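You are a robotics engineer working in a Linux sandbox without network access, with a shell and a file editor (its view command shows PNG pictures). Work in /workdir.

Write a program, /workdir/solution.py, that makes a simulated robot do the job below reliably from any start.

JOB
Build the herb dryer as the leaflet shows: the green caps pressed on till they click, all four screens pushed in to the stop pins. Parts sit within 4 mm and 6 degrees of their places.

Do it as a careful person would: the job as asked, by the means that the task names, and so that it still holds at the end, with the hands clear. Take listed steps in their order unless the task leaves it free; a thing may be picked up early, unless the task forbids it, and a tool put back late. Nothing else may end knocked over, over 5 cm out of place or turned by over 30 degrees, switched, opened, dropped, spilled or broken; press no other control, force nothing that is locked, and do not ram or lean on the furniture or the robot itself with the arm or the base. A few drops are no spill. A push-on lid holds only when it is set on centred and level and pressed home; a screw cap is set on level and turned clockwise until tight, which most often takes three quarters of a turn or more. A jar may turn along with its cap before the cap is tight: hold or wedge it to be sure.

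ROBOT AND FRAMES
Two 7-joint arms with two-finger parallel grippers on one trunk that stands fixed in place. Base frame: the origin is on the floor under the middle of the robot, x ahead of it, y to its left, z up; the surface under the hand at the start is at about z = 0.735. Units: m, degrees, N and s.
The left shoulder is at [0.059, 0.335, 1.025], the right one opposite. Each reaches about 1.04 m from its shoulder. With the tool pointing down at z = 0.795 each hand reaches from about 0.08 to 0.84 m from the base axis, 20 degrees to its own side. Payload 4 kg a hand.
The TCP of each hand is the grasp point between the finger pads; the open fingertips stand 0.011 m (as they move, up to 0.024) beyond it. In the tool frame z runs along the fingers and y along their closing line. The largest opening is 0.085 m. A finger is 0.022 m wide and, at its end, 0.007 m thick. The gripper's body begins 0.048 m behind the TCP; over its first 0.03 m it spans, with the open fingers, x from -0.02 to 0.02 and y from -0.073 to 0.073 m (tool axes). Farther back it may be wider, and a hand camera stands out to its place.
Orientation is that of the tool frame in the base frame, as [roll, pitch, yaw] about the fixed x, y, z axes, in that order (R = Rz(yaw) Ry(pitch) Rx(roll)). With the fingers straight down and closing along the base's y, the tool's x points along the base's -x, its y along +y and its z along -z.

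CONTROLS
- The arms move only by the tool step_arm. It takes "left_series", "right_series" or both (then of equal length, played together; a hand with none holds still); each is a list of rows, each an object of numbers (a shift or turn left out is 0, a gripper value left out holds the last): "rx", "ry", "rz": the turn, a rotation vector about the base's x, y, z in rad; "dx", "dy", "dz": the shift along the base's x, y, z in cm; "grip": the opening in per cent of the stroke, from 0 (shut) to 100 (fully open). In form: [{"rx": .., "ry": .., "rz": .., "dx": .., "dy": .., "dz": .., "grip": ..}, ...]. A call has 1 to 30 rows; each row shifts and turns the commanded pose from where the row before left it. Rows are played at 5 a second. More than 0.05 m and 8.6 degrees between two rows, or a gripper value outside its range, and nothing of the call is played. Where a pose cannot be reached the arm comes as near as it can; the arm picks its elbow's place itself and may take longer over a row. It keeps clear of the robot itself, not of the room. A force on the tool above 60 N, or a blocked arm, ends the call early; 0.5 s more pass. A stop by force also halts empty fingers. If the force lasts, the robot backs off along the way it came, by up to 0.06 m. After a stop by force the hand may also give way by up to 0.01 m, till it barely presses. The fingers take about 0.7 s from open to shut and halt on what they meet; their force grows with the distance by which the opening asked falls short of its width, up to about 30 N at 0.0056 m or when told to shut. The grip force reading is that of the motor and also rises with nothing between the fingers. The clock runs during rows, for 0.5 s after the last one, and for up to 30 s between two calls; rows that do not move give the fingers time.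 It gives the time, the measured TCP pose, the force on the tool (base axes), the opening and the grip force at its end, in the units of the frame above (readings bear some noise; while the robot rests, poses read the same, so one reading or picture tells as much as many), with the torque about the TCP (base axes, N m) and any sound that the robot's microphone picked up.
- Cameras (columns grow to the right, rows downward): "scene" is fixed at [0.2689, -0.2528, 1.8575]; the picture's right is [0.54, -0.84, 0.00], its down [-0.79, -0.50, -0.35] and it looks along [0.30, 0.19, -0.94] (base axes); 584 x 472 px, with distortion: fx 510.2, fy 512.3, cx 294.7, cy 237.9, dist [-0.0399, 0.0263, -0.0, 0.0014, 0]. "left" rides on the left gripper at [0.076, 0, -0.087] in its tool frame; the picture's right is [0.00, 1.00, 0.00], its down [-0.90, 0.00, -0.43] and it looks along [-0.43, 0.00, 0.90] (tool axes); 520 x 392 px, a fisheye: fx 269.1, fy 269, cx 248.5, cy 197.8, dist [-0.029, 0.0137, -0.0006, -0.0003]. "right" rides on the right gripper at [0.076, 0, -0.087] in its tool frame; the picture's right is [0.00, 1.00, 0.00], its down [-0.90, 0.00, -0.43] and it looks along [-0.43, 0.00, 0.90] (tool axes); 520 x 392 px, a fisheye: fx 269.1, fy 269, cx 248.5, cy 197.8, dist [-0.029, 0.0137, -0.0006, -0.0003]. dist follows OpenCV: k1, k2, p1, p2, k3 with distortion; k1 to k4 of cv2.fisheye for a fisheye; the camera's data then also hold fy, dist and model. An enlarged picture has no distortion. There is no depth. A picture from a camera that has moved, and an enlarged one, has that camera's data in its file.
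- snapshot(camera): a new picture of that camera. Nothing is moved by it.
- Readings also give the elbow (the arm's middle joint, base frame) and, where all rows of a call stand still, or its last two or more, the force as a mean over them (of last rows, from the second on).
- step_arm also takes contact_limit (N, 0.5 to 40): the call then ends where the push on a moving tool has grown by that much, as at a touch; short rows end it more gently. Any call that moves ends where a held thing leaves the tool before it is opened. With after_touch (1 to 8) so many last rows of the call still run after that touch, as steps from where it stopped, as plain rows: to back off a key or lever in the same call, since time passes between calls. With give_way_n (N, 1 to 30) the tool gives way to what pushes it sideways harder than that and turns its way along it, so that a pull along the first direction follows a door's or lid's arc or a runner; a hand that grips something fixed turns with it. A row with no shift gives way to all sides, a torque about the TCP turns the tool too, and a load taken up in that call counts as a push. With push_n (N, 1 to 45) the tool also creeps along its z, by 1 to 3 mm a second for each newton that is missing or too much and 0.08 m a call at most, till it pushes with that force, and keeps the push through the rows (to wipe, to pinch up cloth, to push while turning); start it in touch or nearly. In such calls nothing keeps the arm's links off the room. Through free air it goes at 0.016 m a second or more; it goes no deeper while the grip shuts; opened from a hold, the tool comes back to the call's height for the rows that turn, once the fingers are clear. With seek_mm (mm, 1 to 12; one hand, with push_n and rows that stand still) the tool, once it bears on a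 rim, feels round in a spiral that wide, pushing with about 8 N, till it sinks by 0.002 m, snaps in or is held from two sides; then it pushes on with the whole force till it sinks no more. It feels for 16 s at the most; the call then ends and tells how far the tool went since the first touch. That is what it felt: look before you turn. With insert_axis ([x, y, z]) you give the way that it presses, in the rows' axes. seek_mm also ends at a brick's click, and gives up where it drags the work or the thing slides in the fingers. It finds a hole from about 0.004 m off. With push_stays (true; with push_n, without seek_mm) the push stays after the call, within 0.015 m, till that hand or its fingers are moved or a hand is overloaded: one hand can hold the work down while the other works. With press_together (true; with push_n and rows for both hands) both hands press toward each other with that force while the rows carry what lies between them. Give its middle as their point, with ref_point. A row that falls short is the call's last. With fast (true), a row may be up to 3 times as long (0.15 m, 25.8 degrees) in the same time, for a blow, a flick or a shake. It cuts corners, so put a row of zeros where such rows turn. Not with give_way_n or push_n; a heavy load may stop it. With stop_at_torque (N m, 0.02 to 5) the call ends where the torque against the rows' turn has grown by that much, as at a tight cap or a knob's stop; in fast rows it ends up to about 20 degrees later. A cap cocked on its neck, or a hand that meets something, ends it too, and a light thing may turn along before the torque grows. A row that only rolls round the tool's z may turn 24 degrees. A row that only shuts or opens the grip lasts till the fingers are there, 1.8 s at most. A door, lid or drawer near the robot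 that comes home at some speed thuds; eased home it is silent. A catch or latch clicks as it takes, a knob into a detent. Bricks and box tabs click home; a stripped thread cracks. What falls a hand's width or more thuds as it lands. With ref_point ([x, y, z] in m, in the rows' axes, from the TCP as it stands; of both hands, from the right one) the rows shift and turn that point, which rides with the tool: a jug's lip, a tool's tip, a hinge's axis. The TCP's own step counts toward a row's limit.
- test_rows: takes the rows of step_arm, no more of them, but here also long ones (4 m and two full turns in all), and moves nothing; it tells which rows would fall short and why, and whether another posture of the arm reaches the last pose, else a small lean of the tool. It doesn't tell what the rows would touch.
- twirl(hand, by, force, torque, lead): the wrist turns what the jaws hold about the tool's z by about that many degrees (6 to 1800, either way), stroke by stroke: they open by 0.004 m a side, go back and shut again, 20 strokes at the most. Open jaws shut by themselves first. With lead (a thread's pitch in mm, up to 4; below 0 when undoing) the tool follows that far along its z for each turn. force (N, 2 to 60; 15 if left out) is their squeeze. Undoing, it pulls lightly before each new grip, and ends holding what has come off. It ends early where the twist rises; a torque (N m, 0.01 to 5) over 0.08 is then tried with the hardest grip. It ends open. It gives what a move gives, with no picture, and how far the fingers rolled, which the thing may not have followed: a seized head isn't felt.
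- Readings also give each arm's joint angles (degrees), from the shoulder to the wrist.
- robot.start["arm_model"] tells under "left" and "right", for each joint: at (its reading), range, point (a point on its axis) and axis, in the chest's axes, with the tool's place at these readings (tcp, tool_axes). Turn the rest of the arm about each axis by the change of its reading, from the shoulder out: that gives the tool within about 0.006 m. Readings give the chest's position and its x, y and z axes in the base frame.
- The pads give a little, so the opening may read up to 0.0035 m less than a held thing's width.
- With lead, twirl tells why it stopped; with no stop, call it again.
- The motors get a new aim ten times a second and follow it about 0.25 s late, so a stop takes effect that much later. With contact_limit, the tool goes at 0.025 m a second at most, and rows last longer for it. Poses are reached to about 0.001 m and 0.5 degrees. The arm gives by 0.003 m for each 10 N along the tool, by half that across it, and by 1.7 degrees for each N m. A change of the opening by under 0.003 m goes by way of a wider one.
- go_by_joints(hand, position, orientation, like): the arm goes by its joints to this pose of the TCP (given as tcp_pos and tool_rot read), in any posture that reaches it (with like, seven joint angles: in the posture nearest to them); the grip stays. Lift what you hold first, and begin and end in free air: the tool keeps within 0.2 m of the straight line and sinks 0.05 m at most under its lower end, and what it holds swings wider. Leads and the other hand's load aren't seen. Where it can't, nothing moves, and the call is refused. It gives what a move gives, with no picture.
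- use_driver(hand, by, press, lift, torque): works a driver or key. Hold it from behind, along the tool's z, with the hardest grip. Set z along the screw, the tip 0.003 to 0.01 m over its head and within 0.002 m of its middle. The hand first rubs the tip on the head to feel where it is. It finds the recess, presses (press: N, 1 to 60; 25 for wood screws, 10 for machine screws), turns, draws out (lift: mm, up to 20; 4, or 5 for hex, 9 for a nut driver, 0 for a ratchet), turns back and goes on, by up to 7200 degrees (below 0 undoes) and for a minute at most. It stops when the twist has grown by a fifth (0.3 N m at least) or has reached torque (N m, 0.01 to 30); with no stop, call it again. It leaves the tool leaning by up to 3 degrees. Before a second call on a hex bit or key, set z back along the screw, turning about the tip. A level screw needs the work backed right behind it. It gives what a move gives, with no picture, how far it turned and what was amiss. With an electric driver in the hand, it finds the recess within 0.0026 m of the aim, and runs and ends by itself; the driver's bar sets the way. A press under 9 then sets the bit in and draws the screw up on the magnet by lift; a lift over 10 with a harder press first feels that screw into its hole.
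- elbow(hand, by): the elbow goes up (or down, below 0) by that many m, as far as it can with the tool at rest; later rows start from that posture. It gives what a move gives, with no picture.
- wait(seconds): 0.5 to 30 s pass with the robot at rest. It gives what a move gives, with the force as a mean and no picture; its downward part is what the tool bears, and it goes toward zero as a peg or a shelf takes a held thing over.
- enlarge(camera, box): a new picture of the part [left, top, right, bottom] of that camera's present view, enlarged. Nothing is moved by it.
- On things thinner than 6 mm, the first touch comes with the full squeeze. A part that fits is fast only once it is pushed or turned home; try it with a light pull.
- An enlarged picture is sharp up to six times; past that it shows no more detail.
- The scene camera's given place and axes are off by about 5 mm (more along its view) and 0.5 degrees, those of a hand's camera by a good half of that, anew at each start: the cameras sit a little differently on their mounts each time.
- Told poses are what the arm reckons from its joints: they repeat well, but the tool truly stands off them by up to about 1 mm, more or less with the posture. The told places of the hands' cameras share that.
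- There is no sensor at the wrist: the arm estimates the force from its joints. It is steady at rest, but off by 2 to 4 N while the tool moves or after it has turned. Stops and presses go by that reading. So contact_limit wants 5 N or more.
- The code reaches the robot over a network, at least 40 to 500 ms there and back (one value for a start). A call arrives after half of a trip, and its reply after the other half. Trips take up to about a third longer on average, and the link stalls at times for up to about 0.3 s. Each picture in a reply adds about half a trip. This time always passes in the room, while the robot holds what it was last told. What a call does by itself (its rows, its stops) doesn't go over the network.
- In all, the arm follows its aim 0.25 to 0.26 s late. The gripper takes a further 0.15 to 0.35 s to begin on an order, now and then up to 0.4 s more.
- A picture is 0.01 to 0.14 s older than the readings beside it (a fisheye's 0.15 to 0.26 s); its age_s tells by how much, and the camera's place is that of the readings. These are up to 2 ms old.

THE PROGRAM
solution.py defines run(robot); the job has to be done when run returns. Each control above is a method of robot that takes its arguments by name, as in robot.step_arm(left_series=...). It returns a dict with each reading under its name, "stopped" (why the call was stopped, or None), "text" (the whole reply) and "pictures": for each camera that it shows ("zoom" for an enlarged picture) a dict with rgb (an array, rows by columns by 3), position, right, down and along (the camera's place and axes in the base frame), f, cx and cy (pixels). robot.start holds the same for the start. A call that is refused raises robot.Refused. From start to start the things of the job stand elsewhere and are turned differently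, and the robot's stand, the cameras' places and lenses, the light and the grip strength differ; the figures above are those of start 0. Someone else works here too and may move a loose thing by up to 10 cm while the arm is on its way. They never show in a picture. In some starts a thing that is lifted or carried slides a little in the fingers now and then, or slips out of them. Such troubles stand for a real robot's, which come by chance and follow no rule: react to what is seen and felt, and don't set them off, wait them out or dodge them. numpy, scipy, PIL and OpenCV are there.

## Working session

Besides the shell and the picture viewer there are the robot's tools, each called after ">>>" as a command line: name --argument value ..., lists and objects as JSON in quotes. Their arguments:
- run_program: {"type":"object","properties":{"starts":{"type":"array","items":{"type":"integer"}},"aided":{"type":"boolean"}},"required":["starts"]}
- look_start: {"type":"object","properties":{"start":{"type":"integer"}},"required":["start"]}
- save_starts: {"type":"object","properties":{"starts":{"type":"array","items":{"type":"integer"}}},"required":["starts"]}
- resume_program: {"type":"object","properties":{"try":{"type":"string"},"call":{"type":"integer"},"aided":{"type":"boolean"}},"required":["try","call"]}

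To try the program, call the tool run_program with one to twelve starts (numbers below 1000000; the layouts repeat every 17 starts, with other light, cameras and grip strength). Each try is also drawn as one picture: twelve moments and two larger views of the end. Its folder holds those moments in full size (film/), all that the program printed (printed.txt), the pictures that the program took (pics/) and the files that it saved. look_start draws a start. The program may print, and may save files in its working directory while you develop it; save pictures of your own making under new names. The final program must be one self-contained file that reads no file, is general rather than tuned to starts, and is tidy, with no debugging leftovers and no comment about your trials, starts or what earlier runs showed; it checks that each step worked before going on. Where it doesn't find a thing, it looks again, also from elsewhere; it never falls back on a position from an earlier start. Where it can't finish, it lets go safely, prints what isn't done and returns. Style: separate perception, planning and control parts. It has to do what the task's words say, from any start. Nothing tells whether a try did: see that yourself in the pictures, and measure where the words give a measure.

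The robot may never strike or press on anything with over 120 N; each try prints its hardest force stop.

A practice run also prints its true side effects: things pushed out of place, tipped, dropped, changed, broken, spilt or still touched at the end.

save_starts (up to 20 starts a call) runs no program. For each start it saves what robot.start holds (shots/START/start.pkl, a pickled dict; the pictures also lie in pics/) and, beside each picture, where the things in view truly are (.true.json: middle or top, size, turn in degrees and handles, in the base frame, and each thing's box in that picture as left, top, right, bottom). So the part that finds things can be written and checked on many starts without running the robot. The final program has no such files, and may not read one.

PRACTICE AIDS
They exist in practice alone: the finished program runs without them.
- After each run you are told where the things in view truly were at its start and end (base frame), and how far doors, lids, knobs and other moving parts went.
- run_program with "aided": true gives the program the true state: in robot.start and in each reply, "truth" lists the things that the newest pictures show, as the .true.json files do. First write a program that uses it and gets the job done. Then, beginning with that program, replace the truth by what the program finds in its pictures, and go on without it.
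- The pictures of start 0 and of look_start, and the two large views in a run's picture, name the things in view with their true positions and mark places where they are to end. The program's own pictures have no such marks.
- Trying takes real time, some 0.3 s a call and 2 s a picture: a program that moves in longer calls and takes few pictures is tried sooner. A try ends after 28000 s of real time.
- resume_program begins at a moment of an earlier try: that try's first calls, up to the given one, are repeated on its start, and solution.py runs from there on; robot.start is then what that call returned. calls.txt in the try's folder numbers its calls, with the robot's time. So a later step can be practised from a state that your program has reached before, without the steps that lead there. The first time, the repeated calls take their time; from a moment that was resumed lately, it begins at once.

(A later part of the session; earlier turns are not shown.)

```bash
cd /workdir && sed -n '/^\[278 /,$p' runs/x21_start53/log.txt | cut -c1-150 | head -150
```

```text
[278 435s] MEASURE_ENTERED 
[278 435s] LINE_UP 
[278 435s]     fit #217 base s0.98 (668.8 13.3 769.0)(-0.2 -0.0 -0.0) d(0.2 -0.1 -0.2)(-0.2 -0.0 -0.1)
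[278 435s]     fit #218 base s0.84 (669.0 12.3 770.9)(-0.2 0.1 -0.0) d(0.4 -1.1 1.7)(-0.2 0.1 -0.1)
[278 435s]     fit #219 base s0.92 (669.7 14.4 769.4)(-1.3 0.8 -0.2) d(1.0 0.7 0.1)(-1.3 0.8 -0.3)
[278 435s] LINE_UP -> (-0.0 0.2 -0.0) (-0.5 0.7 -1.2)
[278 435s]   fit #220 side frame s0.69 (668.4 -66.6 752.3)(-0.1 0.2 0.1) d(0.1 -0.4 4.2)(-1.2 0.2 -0.0)
[278 435s]   fit #221 side frame s0.69 (668.4 -66.7 752.3)(-0.1 0.2 0.1) d(-0.0 1.1 1.1)(-0.1 0.2 -0.0)
[278 435s] MEASURE_ENTERED -> seen=True (668.4 -66.6 752.3)(-0.1 0.2 0.1) ENTERED seated=True off(-0.4 1.0 1.1)(-0.1 0.2 -0.0)
[278 435s] FIT_PART ===== left side frame
[278 435s] INSPECT 
[279 438s]   > r go_by_joints (497.4 -287.2 1122.4) F(0 0 0) gap25.0
[280 441s]   > r go_by_joints (300.0 -423.8 1079.9) F(0 0 0) gap25.0
[281 443s]   > l go_by_joints (659.0 198.2 944.2) F(0 0 0) gap85.0
[282 445s]   > l go_by_joints (614.9 363.3 1000.6) F(0 0 0) gap85.0
[282 445s]   PIC 325_zoom left (-1.7 -1.3 0.2)(-0.2 -0.0 0.1)
[285 450s]   > l go_by_joints (631.4 301.7 1000.6) F(0 0 0) gap85.0
[285 450s]   PIC 328_zoom left (-1.2 -0.2 -0.5)(-0.4 0.2 -0.0)
[287 450s]     fit #222 side frame s0.79 (678.7 355.1 745.0)(-1.2 -0.4 179.9) d(-0.2 1.6 1.2)(0.4 -0.1 0.1)
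[287 450s] INSPECT -> (678.7 355.1 745.0)(-1.2 -0.4 179.9)
[287 450s] NEXT_TRANSFER 
[287 450s] NEXT_TRANSFER -> left 1/-0>0/0 area462 cost6.1 (-0.0 0.0 164.1)(180.0 0.0 180.0)
[287 450s] PICK 
[288 451s]   > l rows1(0.0 0.0 0.0) grip29 (630.2 301.6 1000.1) F(0 0 0) gap25.0
[289 453s]   > l go_by_joints (649.7 323.7 986.2) F(0 0 0) gap25.0
[290 455s]   > l go_by_joints (680.0 350.9 954.1) F(0 0 0) gap25.0
[290 455s]   PIC 332_zoom left (-1.5 -0.5 0.5)(-0.4 0.2 0.2)
[291 456s]   fit #223 side frame s0.90 (679.0 355.9 745.0)(-1.2 -0.4 179.8) d(0.3 0.7 -0.0)(0.0 0.0 -0.1)
[292 457s]   > l rows3(-0.1 0.8 -17.7) contact_limit=7.0 (678.4 351.2 936.9) F(0 0 0) gap25.0
[293 459s]   > l rows7(0.1 0.7 -27.1) contact_limit=7.0 (678.5 351.9 909.8) F(0 0 0) gap25.0
[294 460s]   > l rows1(0.0 0.0 0.0) grip0 (678.5 351.9 909.8) F(0 0 0) gap8.0
[296 464s]   > l rows12(0.2 0.1 69.9) (678.8 352.0 979.7) F(0 0 0) gap8.0
[296 464s] MEASURE_LOAD 
[296 464s]   PIC 340_zoom left (-0.3 0.7 -0.6)(-0.4 0.2 0.3)
[298 465s]     fit #224 side frame s0.82 (679.4 355.4 814.4)(-1.0 -0.4 -179.8) d(0.8 -0.4 0.2)(0.2 -0.2 0.1)
[298 465s]     fit #225 side frame s0.82 (679.4 355.3 814.2)(-1.0 -0.4 -179.8) d(0.8 -0.5 0.0)(0.2 -0.2 0.1)
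[298 465s]     fit #226 side frame s0.82 (679.4 355.4 814.4)(-1.0 -0.4 -179.8) d(0.0 0.0 0.1)(0.0 0.0 0.0)
[298 465s] MEASURE_LOAD -> mid(679.7 349.5 907.0) tilt1.1 slid(0.3 0.4 0.1)(0.2 0.1 -0.1) s0.82
[299 467s]   > l go_by_joints (687.3 224.7 980.7) F(0 0 0) gap8.0
[300 469s]   > l go_by_joints (668.4 94.4 951.4) F(0 0 0) gap8.0
[300 469s] INSERT 
[300 469s] POST_WATCHER 
[301 473s]   > r go_by_joints (345.6 -107.2 1087.2) F(0 0 0) gap25.0
[302 477s]   > r go_by_joints (454.9 60.5 1088.6) F(0 0 0) gap25.0
[303 481s]   > r go_by_joints (565.0 11.5 861.4) F(0 0 0) gap25.0
[303 481s] POST_WATCHER -> 2 angle 73
[303 481s] PASS_GATE 
[303 481s]   PIC 347_zoom left (-1.4 -0.1 0.4)(-0.2 0.1 0.2)
[306 481s]   PIC 350_zoom right (-0.4 -1.1 -1.1)(-0.2 0.0 -0.1)
[309 482s] LINE_UP 
[309 482s]     fit #227 base s0.90 (668.4 15.8 769.3)(-0.1 0.0 -0.1) d(-0.1 2.4 0.0)(-0.1 0.0 -0.2)
[309 482s]     fit #228 base s0.89 (668.5 15.9 769.6)(-0.1 0.1 -0.1) d(-0.0 2.5 0.3)(-0.1 0.1 -0.3)
[309 482s]     fit #229 base s0.79 (667.8 14.4 770.3)(-0.1 0.0 0.1) d(-0.8 1.0 1.1)(-0.1 0.0 0.0)
[309 482s]     fit #230 base s0.86 (669.8 16.2 769.0)(0.1 0.1 0.2) d(1.2 2.8 -0.2)(0.1 0.1 0.0)
[309 482s] LINE_UP -> (-0.2 -2.3 0.1) (0.8 -0.9 -0.9)
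[309 482s] MEASURE_LOAD 
[309 482s]     fit #231 side frame s0.80 (669.4 91.9 787.3)(-0.0 0.1 -179.7) d(1.0 -0.4 0.3)(0.3 -0.2 0.0)
[309 482s]     fit #232 side frame s0.82 (670.7 94.1 785.2)(-0.4 0.3 -179.4) d(2.1 1.2 -1.8)(0.7 -0.4 0.3)
[309 482s]     fit #233 side frame s0.78 (669.4 91.9 787.4)(-0.0 0.1 -179.7) d(1.0 -0.4 0.5)(0.3 -0.2 0.0)
[309 482s]     fit #234 side frame s0.82 (670.7 94.2 785.2)(-0.4 0.3 -179.4) d(2.1 1.3 -1.8)(0.7 -0.4 0.3)
[309 482s]     fit #235 side frame s0.76 (670.4 93.1 785.2)(-0.4 0.5 -179.9) d(1.4 0.2 -1.8)(0.7 -0.6 -0.2)
[309 482s]     fit #236 side frame s0.82 (669.4 91.9 787.4)(-0.0 0.1 -179.7) d(-0.0 -0.0 -0.1)(-0.0 -0.0 0.0)
[309 482s]     fit #237 side frame s0.82 (670.7 94.1 785.2)(-0.5 0.3 -179.4) d(1.0 1.5 -2.3)(0.4 -0.2 0.3)
[309 482s]     fit #238 side frame s0.82 (669.4 91.9 787.0)(-0.0 0.2 -179.7) d(-1.2 -1.7 1.9)(-0.4 0.1 -0.3)
[309 482s]     fit #239 side frame s0.82 (670.8 94.2 785.2)(-0.4 0.3 -179.4) d(0.0 0.0 0.0)(0.0 0.0 0.0)
[309 482s]     fit #240 side frame s0.81 (669.4 91.9 787.0)(-0.0 0.2 -179.7) d(-0.5 -0.6 1.8)(-0.4 0.4 0.2)
[309 482s]     fit #241 side frame s0.82 (670.7 94.1 785.2)(-0.5 0.3 -179.4) d(0.6 0.9 -0.0)(0.0 0.2 0.5)
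[309 482s] MEASURE_LOAD -> mid(669.0 87.4 879.5) tilt0.2 slid(0.4 0.5 0.4)(0.2 0.3 -0.1) s0.80
[310 484s]   > l rows4(-1.7 2.3 -9.9) contact_limit=7.0 (665.3 96.5 941.8) F(0 0 0) gap8.0
[310 484s]   PIC 354_zoom left (1.2 0.6 -0.9)(-0.0 0.1 -0.2)
[313 485s]   PIC 357_zoom right (0.1 -0.0 -0.0)(-0.0 -0.0 -0.0)
[316 485s] LINE_UP 
[316 485s]     fit #242 base s0.85 (668.1 15.9 769.3)(-0.1 0.1 -0.1) d(-0.4 2.5 0.1)(-0.1 0.1 -0.2)
[316 485s]     fit #243 base s0.86 (668.2 16.1 769.5)(-0.1 0.1 -0.1) d(-0.4 2.7 0.3)(-0.1 0.1 -0.2)
[316 485s]     fit #244 base s0.68 (668.6 14.3 770.7)(-0.1 0.3 0.4) d(0.0 0.9 1.4)(-0.1 0.3 0.3)
[316 485s]     fit #245 base s0.77 (669.9 16.1 769.0)(0.2 0.2 0.2) d(1.3 2.8 -0.3)(0.2 0.2 0.1)
[316 485s] LINE_UP -> (0.1 -2.5 -0.0) (-0.0 -0.6 -1.1)
[316 485s] MEASURE_LOAD 
[316 485s]     fit #246 side frame s0.79 (668.2 94.7 776.6)(-0.1 -0.2 179.9) d(0.9 -0.4 0.5)(0.3 -0.2 0.0)
[316 485s]     fit #247 side frame s0.83 (669.2 97.1 774.4)(-0.3 0.1 -179.9) d(1.4 1.7 -1.7)(0.5 -0.4 0.2)
[316 485s]     fit #248 side frame s0.78 (668.2 94.6 776.6)(-0.1 -0.2 179.9) d(0.9 -0.4 0.5)(0.3 -0.2 0.0)
[316 485s]     fit #249 side frame s0.83 (669.2 97.2 774.4)(-0.3 0.1 -179.9) d(1.4 1.7 -1.7)(0.5 -0.4 0.3)
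[316 485s]     fit #250 side frame s0.74 (668.7 96.4 774.6)(-0.6 0.1 179.9) d(0.8 0.4 -1.6)(0.9 -0.5 0.0)
[316 485s]     fit #251 side frame s0.79 (668.3 94.6 776.6)(-0.1 -0.2 179.9) d(0.0 -0.0 -0.0)(0.0 -0.0 0.0)
[316 485s]     fit #252 side frame s0.83 (669.1 97.1 774.4)(-0.3 0.1 -179.8) d(0.4 2.0 -2.2)(0.3 -0.3 0.2)
[316 485s]     fit #253 side frame s0.79 (668.2 94.7 776.2)(-0.1 -0.2 179.9) d(-0.6 -2.1 1.8)(-0.2 0.3 -0.2)
[316 485s]     fit #254 side frame s0.84 (669.2 97.2 774.4)(-0.3 0.1 -179.8) d(0.1 0.1 -0.0)(-0.0 0.0 0.0)
[316 485s]     fit #255 side frame s0.78 (668.2 94.7 776.3)(-0.1 -0.2 179.9) d(0.0 -0.8 1.7)(-0.6 0.3 0.0)
[316 485s]     fit #256 side frame s0.83 (669.1 97.1 774.4)(-0.3 0.1 -179.9) d(0.5 1.2 -0.1)(-0.3 0.1 0.2)
[316 485s] MEASURE_LOAD -> mid(668.0 90.3 868.7) tilt0.1 slid(-0.1 0.3 0.4)(0.2 0.3 -0.1) s0.81
[317 487s]   > l rows2(0.3 -0.0 -4.0) contact_limit=7.0 (666.8 97.1 936.9) F(0 0 0) gap8.0
[318 489s]   > l rows8(-0.0 -0.1 -7.9) contact_limit=7.0 (666.8 97.0 929.1) F(0 0 0) gap8.0
[318 489s]   PIC 363_zoom left (0.3 -0.2 0.7)(-0.1 -0.0 0.2)
[321 490s]   PIC 366_zoom right (-0.0 0.0 0.0)(0.0 -0.0 0.0)
[324 491s] MEASURE_LOAD 
[324 491s]     fit #257 side frame s0.80 (669.2 94.2 765.2)(-0.0 -0.1 -179.8) d(1.0 -0.4 0.3)(0.3 -0.2 0.1)
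[324 491s]     fit #258 side frame s0.82 (669.4 96.1 763.2)(-0.0 0.1 -179.6) d(0.9 1.5 -1.7)(0.3 -0.4 0.2)
[324 491s]     fit #259 side frame s0.80 (669.2 94.3 765.4)(-0.0 -0.1 -179.7) d(1.0 -0.4 0.5)(0.3 -0.2 0.1)
[324 491s]     fit #260 side frame s0.82 (669.4 96.2 763.2)(-0.0 0.1 -179.6) d(0.9 1.5 -1.7)(0.3 -0.4 0.2)
[324 491s]     fit #261 side frame s0.73 (669.0 95.4 763.4)(-0.4 0.2 -179.9) d(0.3 0.2 -1.5)(0.7 -0.5 -0.1)
[324 491s]     fit #262 side frame s0.81 (669.2 94.3 765.4)(-0.0 -0.1 -179.7) d(0.0 -0.0 -0.0)(0.0 -0.0 0.0)
[324 491s]     fit #263 side frame s0.82 (669.4 96.1 763.2)(-0.1 0.1 -179.6) d(-0.1 1.8 -2.2)(0.0 -0.2 0.1)
[324 491s]     fit #264 side frame s0.78 (669.1 94.2 764.8)(-0.0 -0.1 -179.7) d(-0.0 -1.9 1.6)(-0.0 0.2 -0.1)
[324 491s]     fit #265 side frame s0.82 (669.5 96.2 763.2)(-0.0 0.1 -179.6) d(0.1 0.1 -0.0)(-0.0 -0.0 -0.0)
[324 491s]     fit #266 side frame s0.80 (669.1 94.2 764.7)(-0.0 -0.1 -179.7) d(0.5 -0.6 1.3)(-0.4 0.2 0.1)
[324 491s]     fit #267 side frame s0.82 (669.4 96.1 763.2)(-0.1 0.1 -179.6) d(0.5 1.2 -0.2)(-0.3 0.1 0.3)
[324 491s] MEASURE_LOAD -> mid(668.7 90.1 857.2) tilt0.1 slid(-0.1 0.1 0.7)(0.2 0.3 -0.1) s0.81
[324 491s] PASS_GATE -> True
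[325 492s]   > l rows3(0.1 0.4 -8.7) contact_limit=7.0 (667.2 97.2 921.1) F(0 0 0) gap8.0
[326 494s]   > l rows8(-0.1 -0.0 -7.1) contact_limit=7.0 (667.1 97.2 914.0) F(0 0 0) gap8.0
[327 495s]   > l rows1(0.0 0.0 0.0) grip29 (667.1 97.2 914.0) F(0 0 0) gap25.0
[328 497s]   > l rows5(0.4 1.1 45.2) (667.5 98.2 959.2) F(0 0 0) gap25.0
[328 497s]   PIC 374_zoom left (-0.2 1.1 2.3)(-0.3 0.0 -0.1)
[331 498s]   PIC 376_zoom right (-0.1 -0.0 0.0)(-0.0 0.0 0.0)
[333 499s] MEASURE_ENTERED 
[333 499s] LINE_UP 
[333 499s]     fit #268 base s0.93 (668.5 13.8 769.2)(-0.0 -0.0 -0.1) d(-0.0 0.4 -0.0)(-0.0 -0.0 -0.2)
[333 499s]     fit #269 base s0.81 (670.3 11.0 767.2)(0.0 -0.0 0.0) d(1.7 -2.4 -2.0)(0.0 -0.0 -0.1)
[333 499s]     fit #270 base s0.81 (669.9 11.4 767.6)(-0.2 -0.1 -0.3) d(1.3 -2.1 -1.6)(-0.2 -0.1 -0.4)
[333 499s] LINE_UP -> (-0.3 -0.3 0.1) (-1.8 2.3 1.9)
[333 499s]   fit #271 side frame s0.70 (669.6 100.3 751.9)(-0.4 -0.2 -180.0) d(1.3 5.9 3.3)(1.5 0.2 -0.1)
[333 499s]   fit #272 side frame s0.63 (667.9 98.2 752.6)(-1.0 -0.1 -180.0) d(-0.2 2.3 1.2)(1.0 0.1 -0.1)
[333 499s] MEASURE_ENTERED -> seen=True (669.6 100.3 751.9)(-0.4 -0.2 -180.0) ENTERED seated=False off(1.2 5.9 0.7)(0.4 0.2 -0.1)
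[333 499s] INSPECT 
[334 503s]   > r go_by_joints (455.9 60.9 1043.2) F(0 0 0) gap25.0
[335 507s]   > r go_by_joints (345.7 -106.8 1072.1) F(0 0 0) gap25.0
[336 511s]   > r go_by_joints (300.0 -423.8 1079.9) F(0 0 0) gap25.0
[337 514s]   > l go_by_joints (642.2 160.6 1006.8) F(0 0 0) gap25.0
[337 514s]   PIC 383_zoom left (-125.5 -118.2 -90.9)(10.0 -10.1 -89.4)
[341 517s]   > l go_by_joints (621.9 176.6 994.3) F(0 0 0) gap25.0
[341 517s]   PIC 387_zoom left (-164.2 -168.4 -79.5)(48.2 -24.9 -120.9)
[344 521s]   > l go_by_joints (520.9 77.6 942.9) F(0 0 0) gap25.0
[345 523s]   > l go_by_joints (621.9 176.6 994.3) F(0 0 0) gap25.0
[345 523s]   PIC 392_zoom left (-128.2 -126.1 -183.6)(-4.0 38.8 45.6)
[348 524s] MEASURE_ENTERED 
[348 524s] LINE_UP 
[348 524s]     fit #273 base s0.91 (670.5 13.2 769.7)(-0.0 0.0 -0.1) d(1.9 -0.2 0.5)(-0.0 0.0 -0.2)
[348 524s]     fit #274 base s0.84 (669.7 13.2 769.6)(-0.0 0.0 -0.3) d(1.1 -0.2 0.4)(-0.0 0.0 -0.4)
[348 524s]     fit #275 base s0.88 (669.0 14.1 770.3)(0.0 0.0 0.0) d(0.5 0.7 1.1)(0.0 0.0 -0.1)
[348 524s]     fit #276 base s0.87 (668.8 13.9 770.7)(-0.1 0.0 -0.1) d(0.2 0.5 1.5)(-0.1 0.0 -0.3)
[348 524s]     fit #277 base s1.00 (670.2 14.6 771.4)(-0.0 0.0 0.2) d(1.7 1.2 2.1)(-0.0 0.0 0.0)
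[348 524s] LINE_UP -> (-2.1 0.2 -0.5) (-0.6 -0.7 -1.1) None
[348 524s]     fit #278 side frame s0.79 (671.0 97.2 749.5)(-1.6 0.1 179.5) d(0.9 -5.1 -2.6)(1.2 -0.3 -0.5)
[348 524s]     fit #279 side frame s0.79 (670.0 95.8 751.1)(-1.6 0.3 179.3) d(1.0 -1.2 -0.3)(1.6 -0.3 -0.8)
[348 524s] MEASURE_ENTERED -> seen=True (670.0 95.8 751.1)(-1.6 0.3 179.3) ENTERED seated=True off(1.6 1.4 -0.1)(1.6 -0.3 -0.8)
[348 524s] INSPECT -> (670.0 95.8 751.1)(-1.6 0.3 179.3)
[348 524s] FIT_PART ===== rear rail
[348 524s] INSPECT 
[349 526s]   > l go_by_joints (482.1 48.2 915.2) F(0 0 0) gap25.0
[349 526s]   PIC 399_zoom left (12.4 -22.9 -98.3)(-13.0 21.5 54.3)
```

```bash
cd /workdir && grep "fit #" runs/x21_start53/log.txt | sed -n 3,12p; python3 rep.py x21_start53 9 10 11 12 269 229
```

```text
[16 34s]     fit #3 base s0.58 (670.9 16.2 769.2)(0.0 0.0 0.0) d(1.4 4.2 -0.1)(0.0 0.0 0.1)
[16 34s]     fit #4 base s0.87 (671.7 16.3 767.5)(-0.3 0.2 -0.1) d(0.8 0.0 -1.7)(-0.3 0.2 -0.1)
[16 34s]     fit #5 base s0.98 (669.4 15.5 768.0)(-0.1 0.0 -0.0) d(-1.5 -0.7 -1.2)(-0.1 0.0 -0.0)
[16 34s]     fit #6 base s0.96 (672.1 13.9 767.6)(0.1 0.3 0.0) d(1.2 -2.3 -1.6)(0.1 0.3 0.0)
[16 34s]     fit #7 base s0.93 (669.8 19.4 767.3)(-0.2 0.1 -0.1) d(-1.1 3.1 -1.9)(-0.2 0.1 -0.2)
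[33 64s]     fit #8 base s0.49 (671.0 14.2 768.0)(0.0 0.0 -0.1) d(1.4 -1.8 -1.6)(0.0 0.0 0.0)
[33 64s]     fit #9 base s0.99 (671.3 16.9 763.2)(-0.3 -0.0 -0.2) d(0.3 2.6 -4.7)(-0.3 -0.0 -0.1)
[33 64s]     fit #10 base s0.99 (674.2 14.4 764.8)(0.2 0.1 0.1) d(3.2 0.3 -3.2)(0.2 0.1 0.2)
[33 64s]     fit #11 base s0.87 (668.3 18.8 764.1)(-0.5 0.2 -0.0) d(-2.8 4.5 -3.9)(-0.5 0.2 0.1)
[33 64s]     fit #12 base s0.96 (671.2 20.8 765.0)(-0.2 0.4 -0.0) d(0.1 6.6 -3.0)(-0.2 0.4 0.1)
```

View /tmp/o.png

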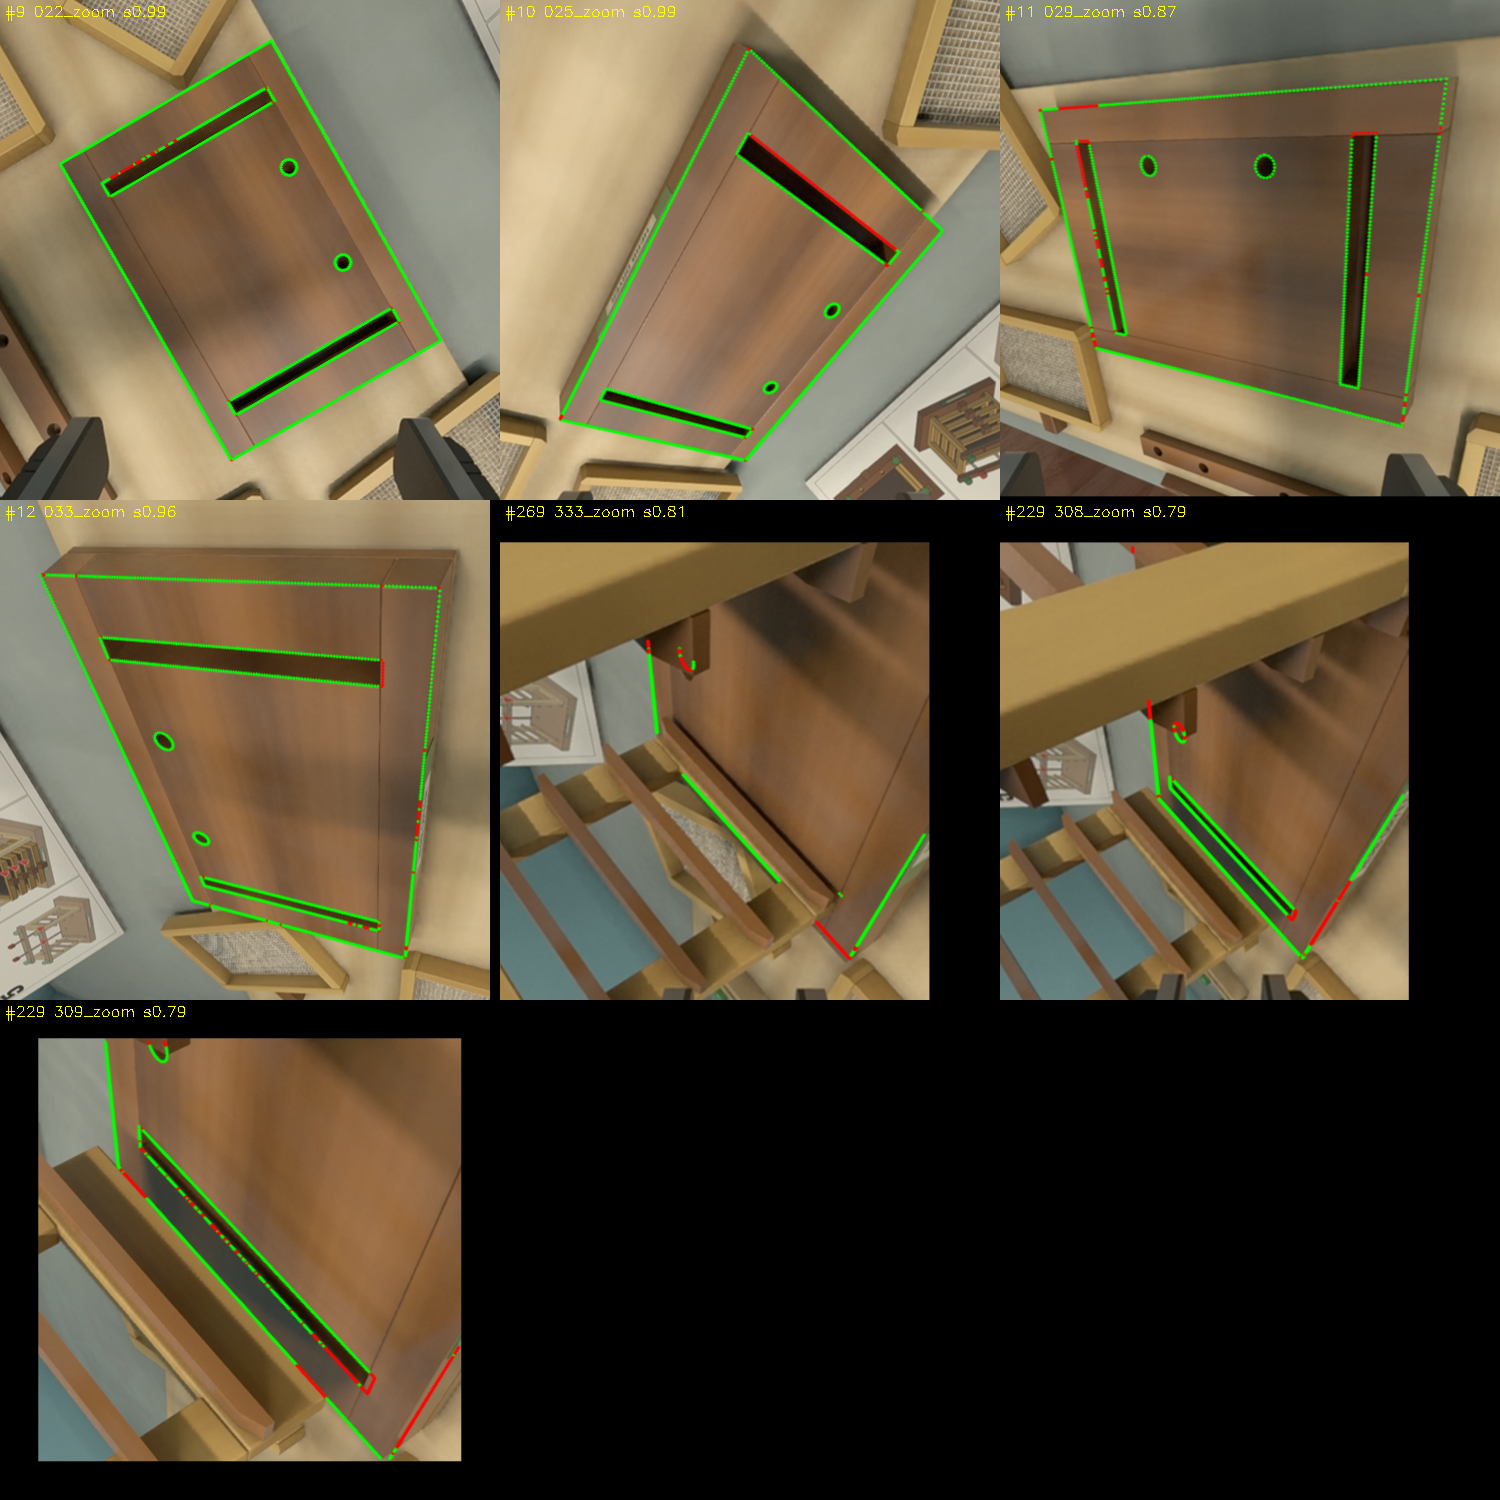

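```bash
cd /workdir && wc -l src/*.py && cat /tmp/t45.txt | tail -60 && cat build.sh par.sh
```

```text
   410 src/a_geometry.py
   275 src/b_fit.py
   380 src/c_find.py
    91 src/d_kin.py
   408 src/e_plan.py
   167 src/f_arm.py
   238 src/g_steps.py
   538 src/h_job.py
  2507 total
020_start17 34s  MISS [] MIRAGE [] minscore {'reen': 0.49, 'rail': 0.61, ' cap': 0.62} 
019_start19 33s  MISS [] MIRAGE [] minscore {'reen': 0.56, 'rail': 0.63, ' cap': 0.61} pin+(0.66,0.73)
020_start21 28s  MISS [] MIRAGE [] minscore {'reen': 0.66, 'rail': 0.61, ' cap': 0.67} 
020_start23 25s  MISS [] MIRAGE [] minscore {'reen': 0.58, 'rail': 0.64, ' cap': 0.64} screen+(0.63,0.79)
018_start25 24s  MISS [] MIRAGE [] minscore {'reen': 0.56, 'rail': 0.61, ' cap': 0.64} 
020_start27 21s  MISS [] MIRAGE [] minscore {'reen': 0.57, 'rail': 0.63, ' cap': 0.61} 
019_start29 32s  MISS [] MIRAGE [] minscore {'reen': 0.57, 'rail': 0.64, ' cap': 0.67} 
016_start31 33s  MISS [] MIRAGE [] minscore {'reen': 0.55, 'rail': 0.62, ' cap': 0.65} frame+(0.60,0.83)
020_start33 42s  MISS [] MIRAGE [] minscore {'reen': 0.6, 'rail': 0.62, ' cap': 0.63} 
019_start35 39s  MISS [] MIRAGE [] minscore {'reen': 0.61, 'rail': 0.65, ' cap': 0.69} 
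019_start38 36s  MISS [] MIRAGE [] minscore {'reen': 0.63, 'rail': 0.64, ' cap': 0.7} 
018_start43 43s  MISS [] MIRAGE [] minscore {'reen': 0.61, 'rail': 0.65, ' cap': 0.62} cap+(0.62,0.57)
019_start45 42s  MISS [] MIRAGE [] minscore {'reen': 0.61, 'rail': 0.65, ' cap': 0.67} 
019_start49 36s  MISS [] MIRAGE [] minscore {'reen': 0.63, 'rail': 0.63, ' cap': 0.65} 
021_start51 31s  MISS [] MIRAGE [] minscore {'reen': 0.65, 'rail': 0.66, ' cap': 0.65} 
#!/bin/bash
cd /workdir
if [ "$1" = final ]; then cat src/*.py > solution.py; else
(cat src/*.py; echo; echo "DEV_MAX=${1:-99}"; echo "DEV_WRAPS=[n for n in 'pick lay_down insert confirm free_hands check_assembly press_home'.split() if hasattr(Job,n)]"; cat devlog.py $2) > solution.py; fi
python3 -m py_compile solution.py && wc -l solution.py
#!/bin/bash
export OMP_NUM_THREADS=1 OPENBLAS_NUM_THREADS=1 PYTHONWARNINGS=ignore
s=$1; shift; printf "%s\n" "$@" | xargs -P2 -n1 python3 $s
```

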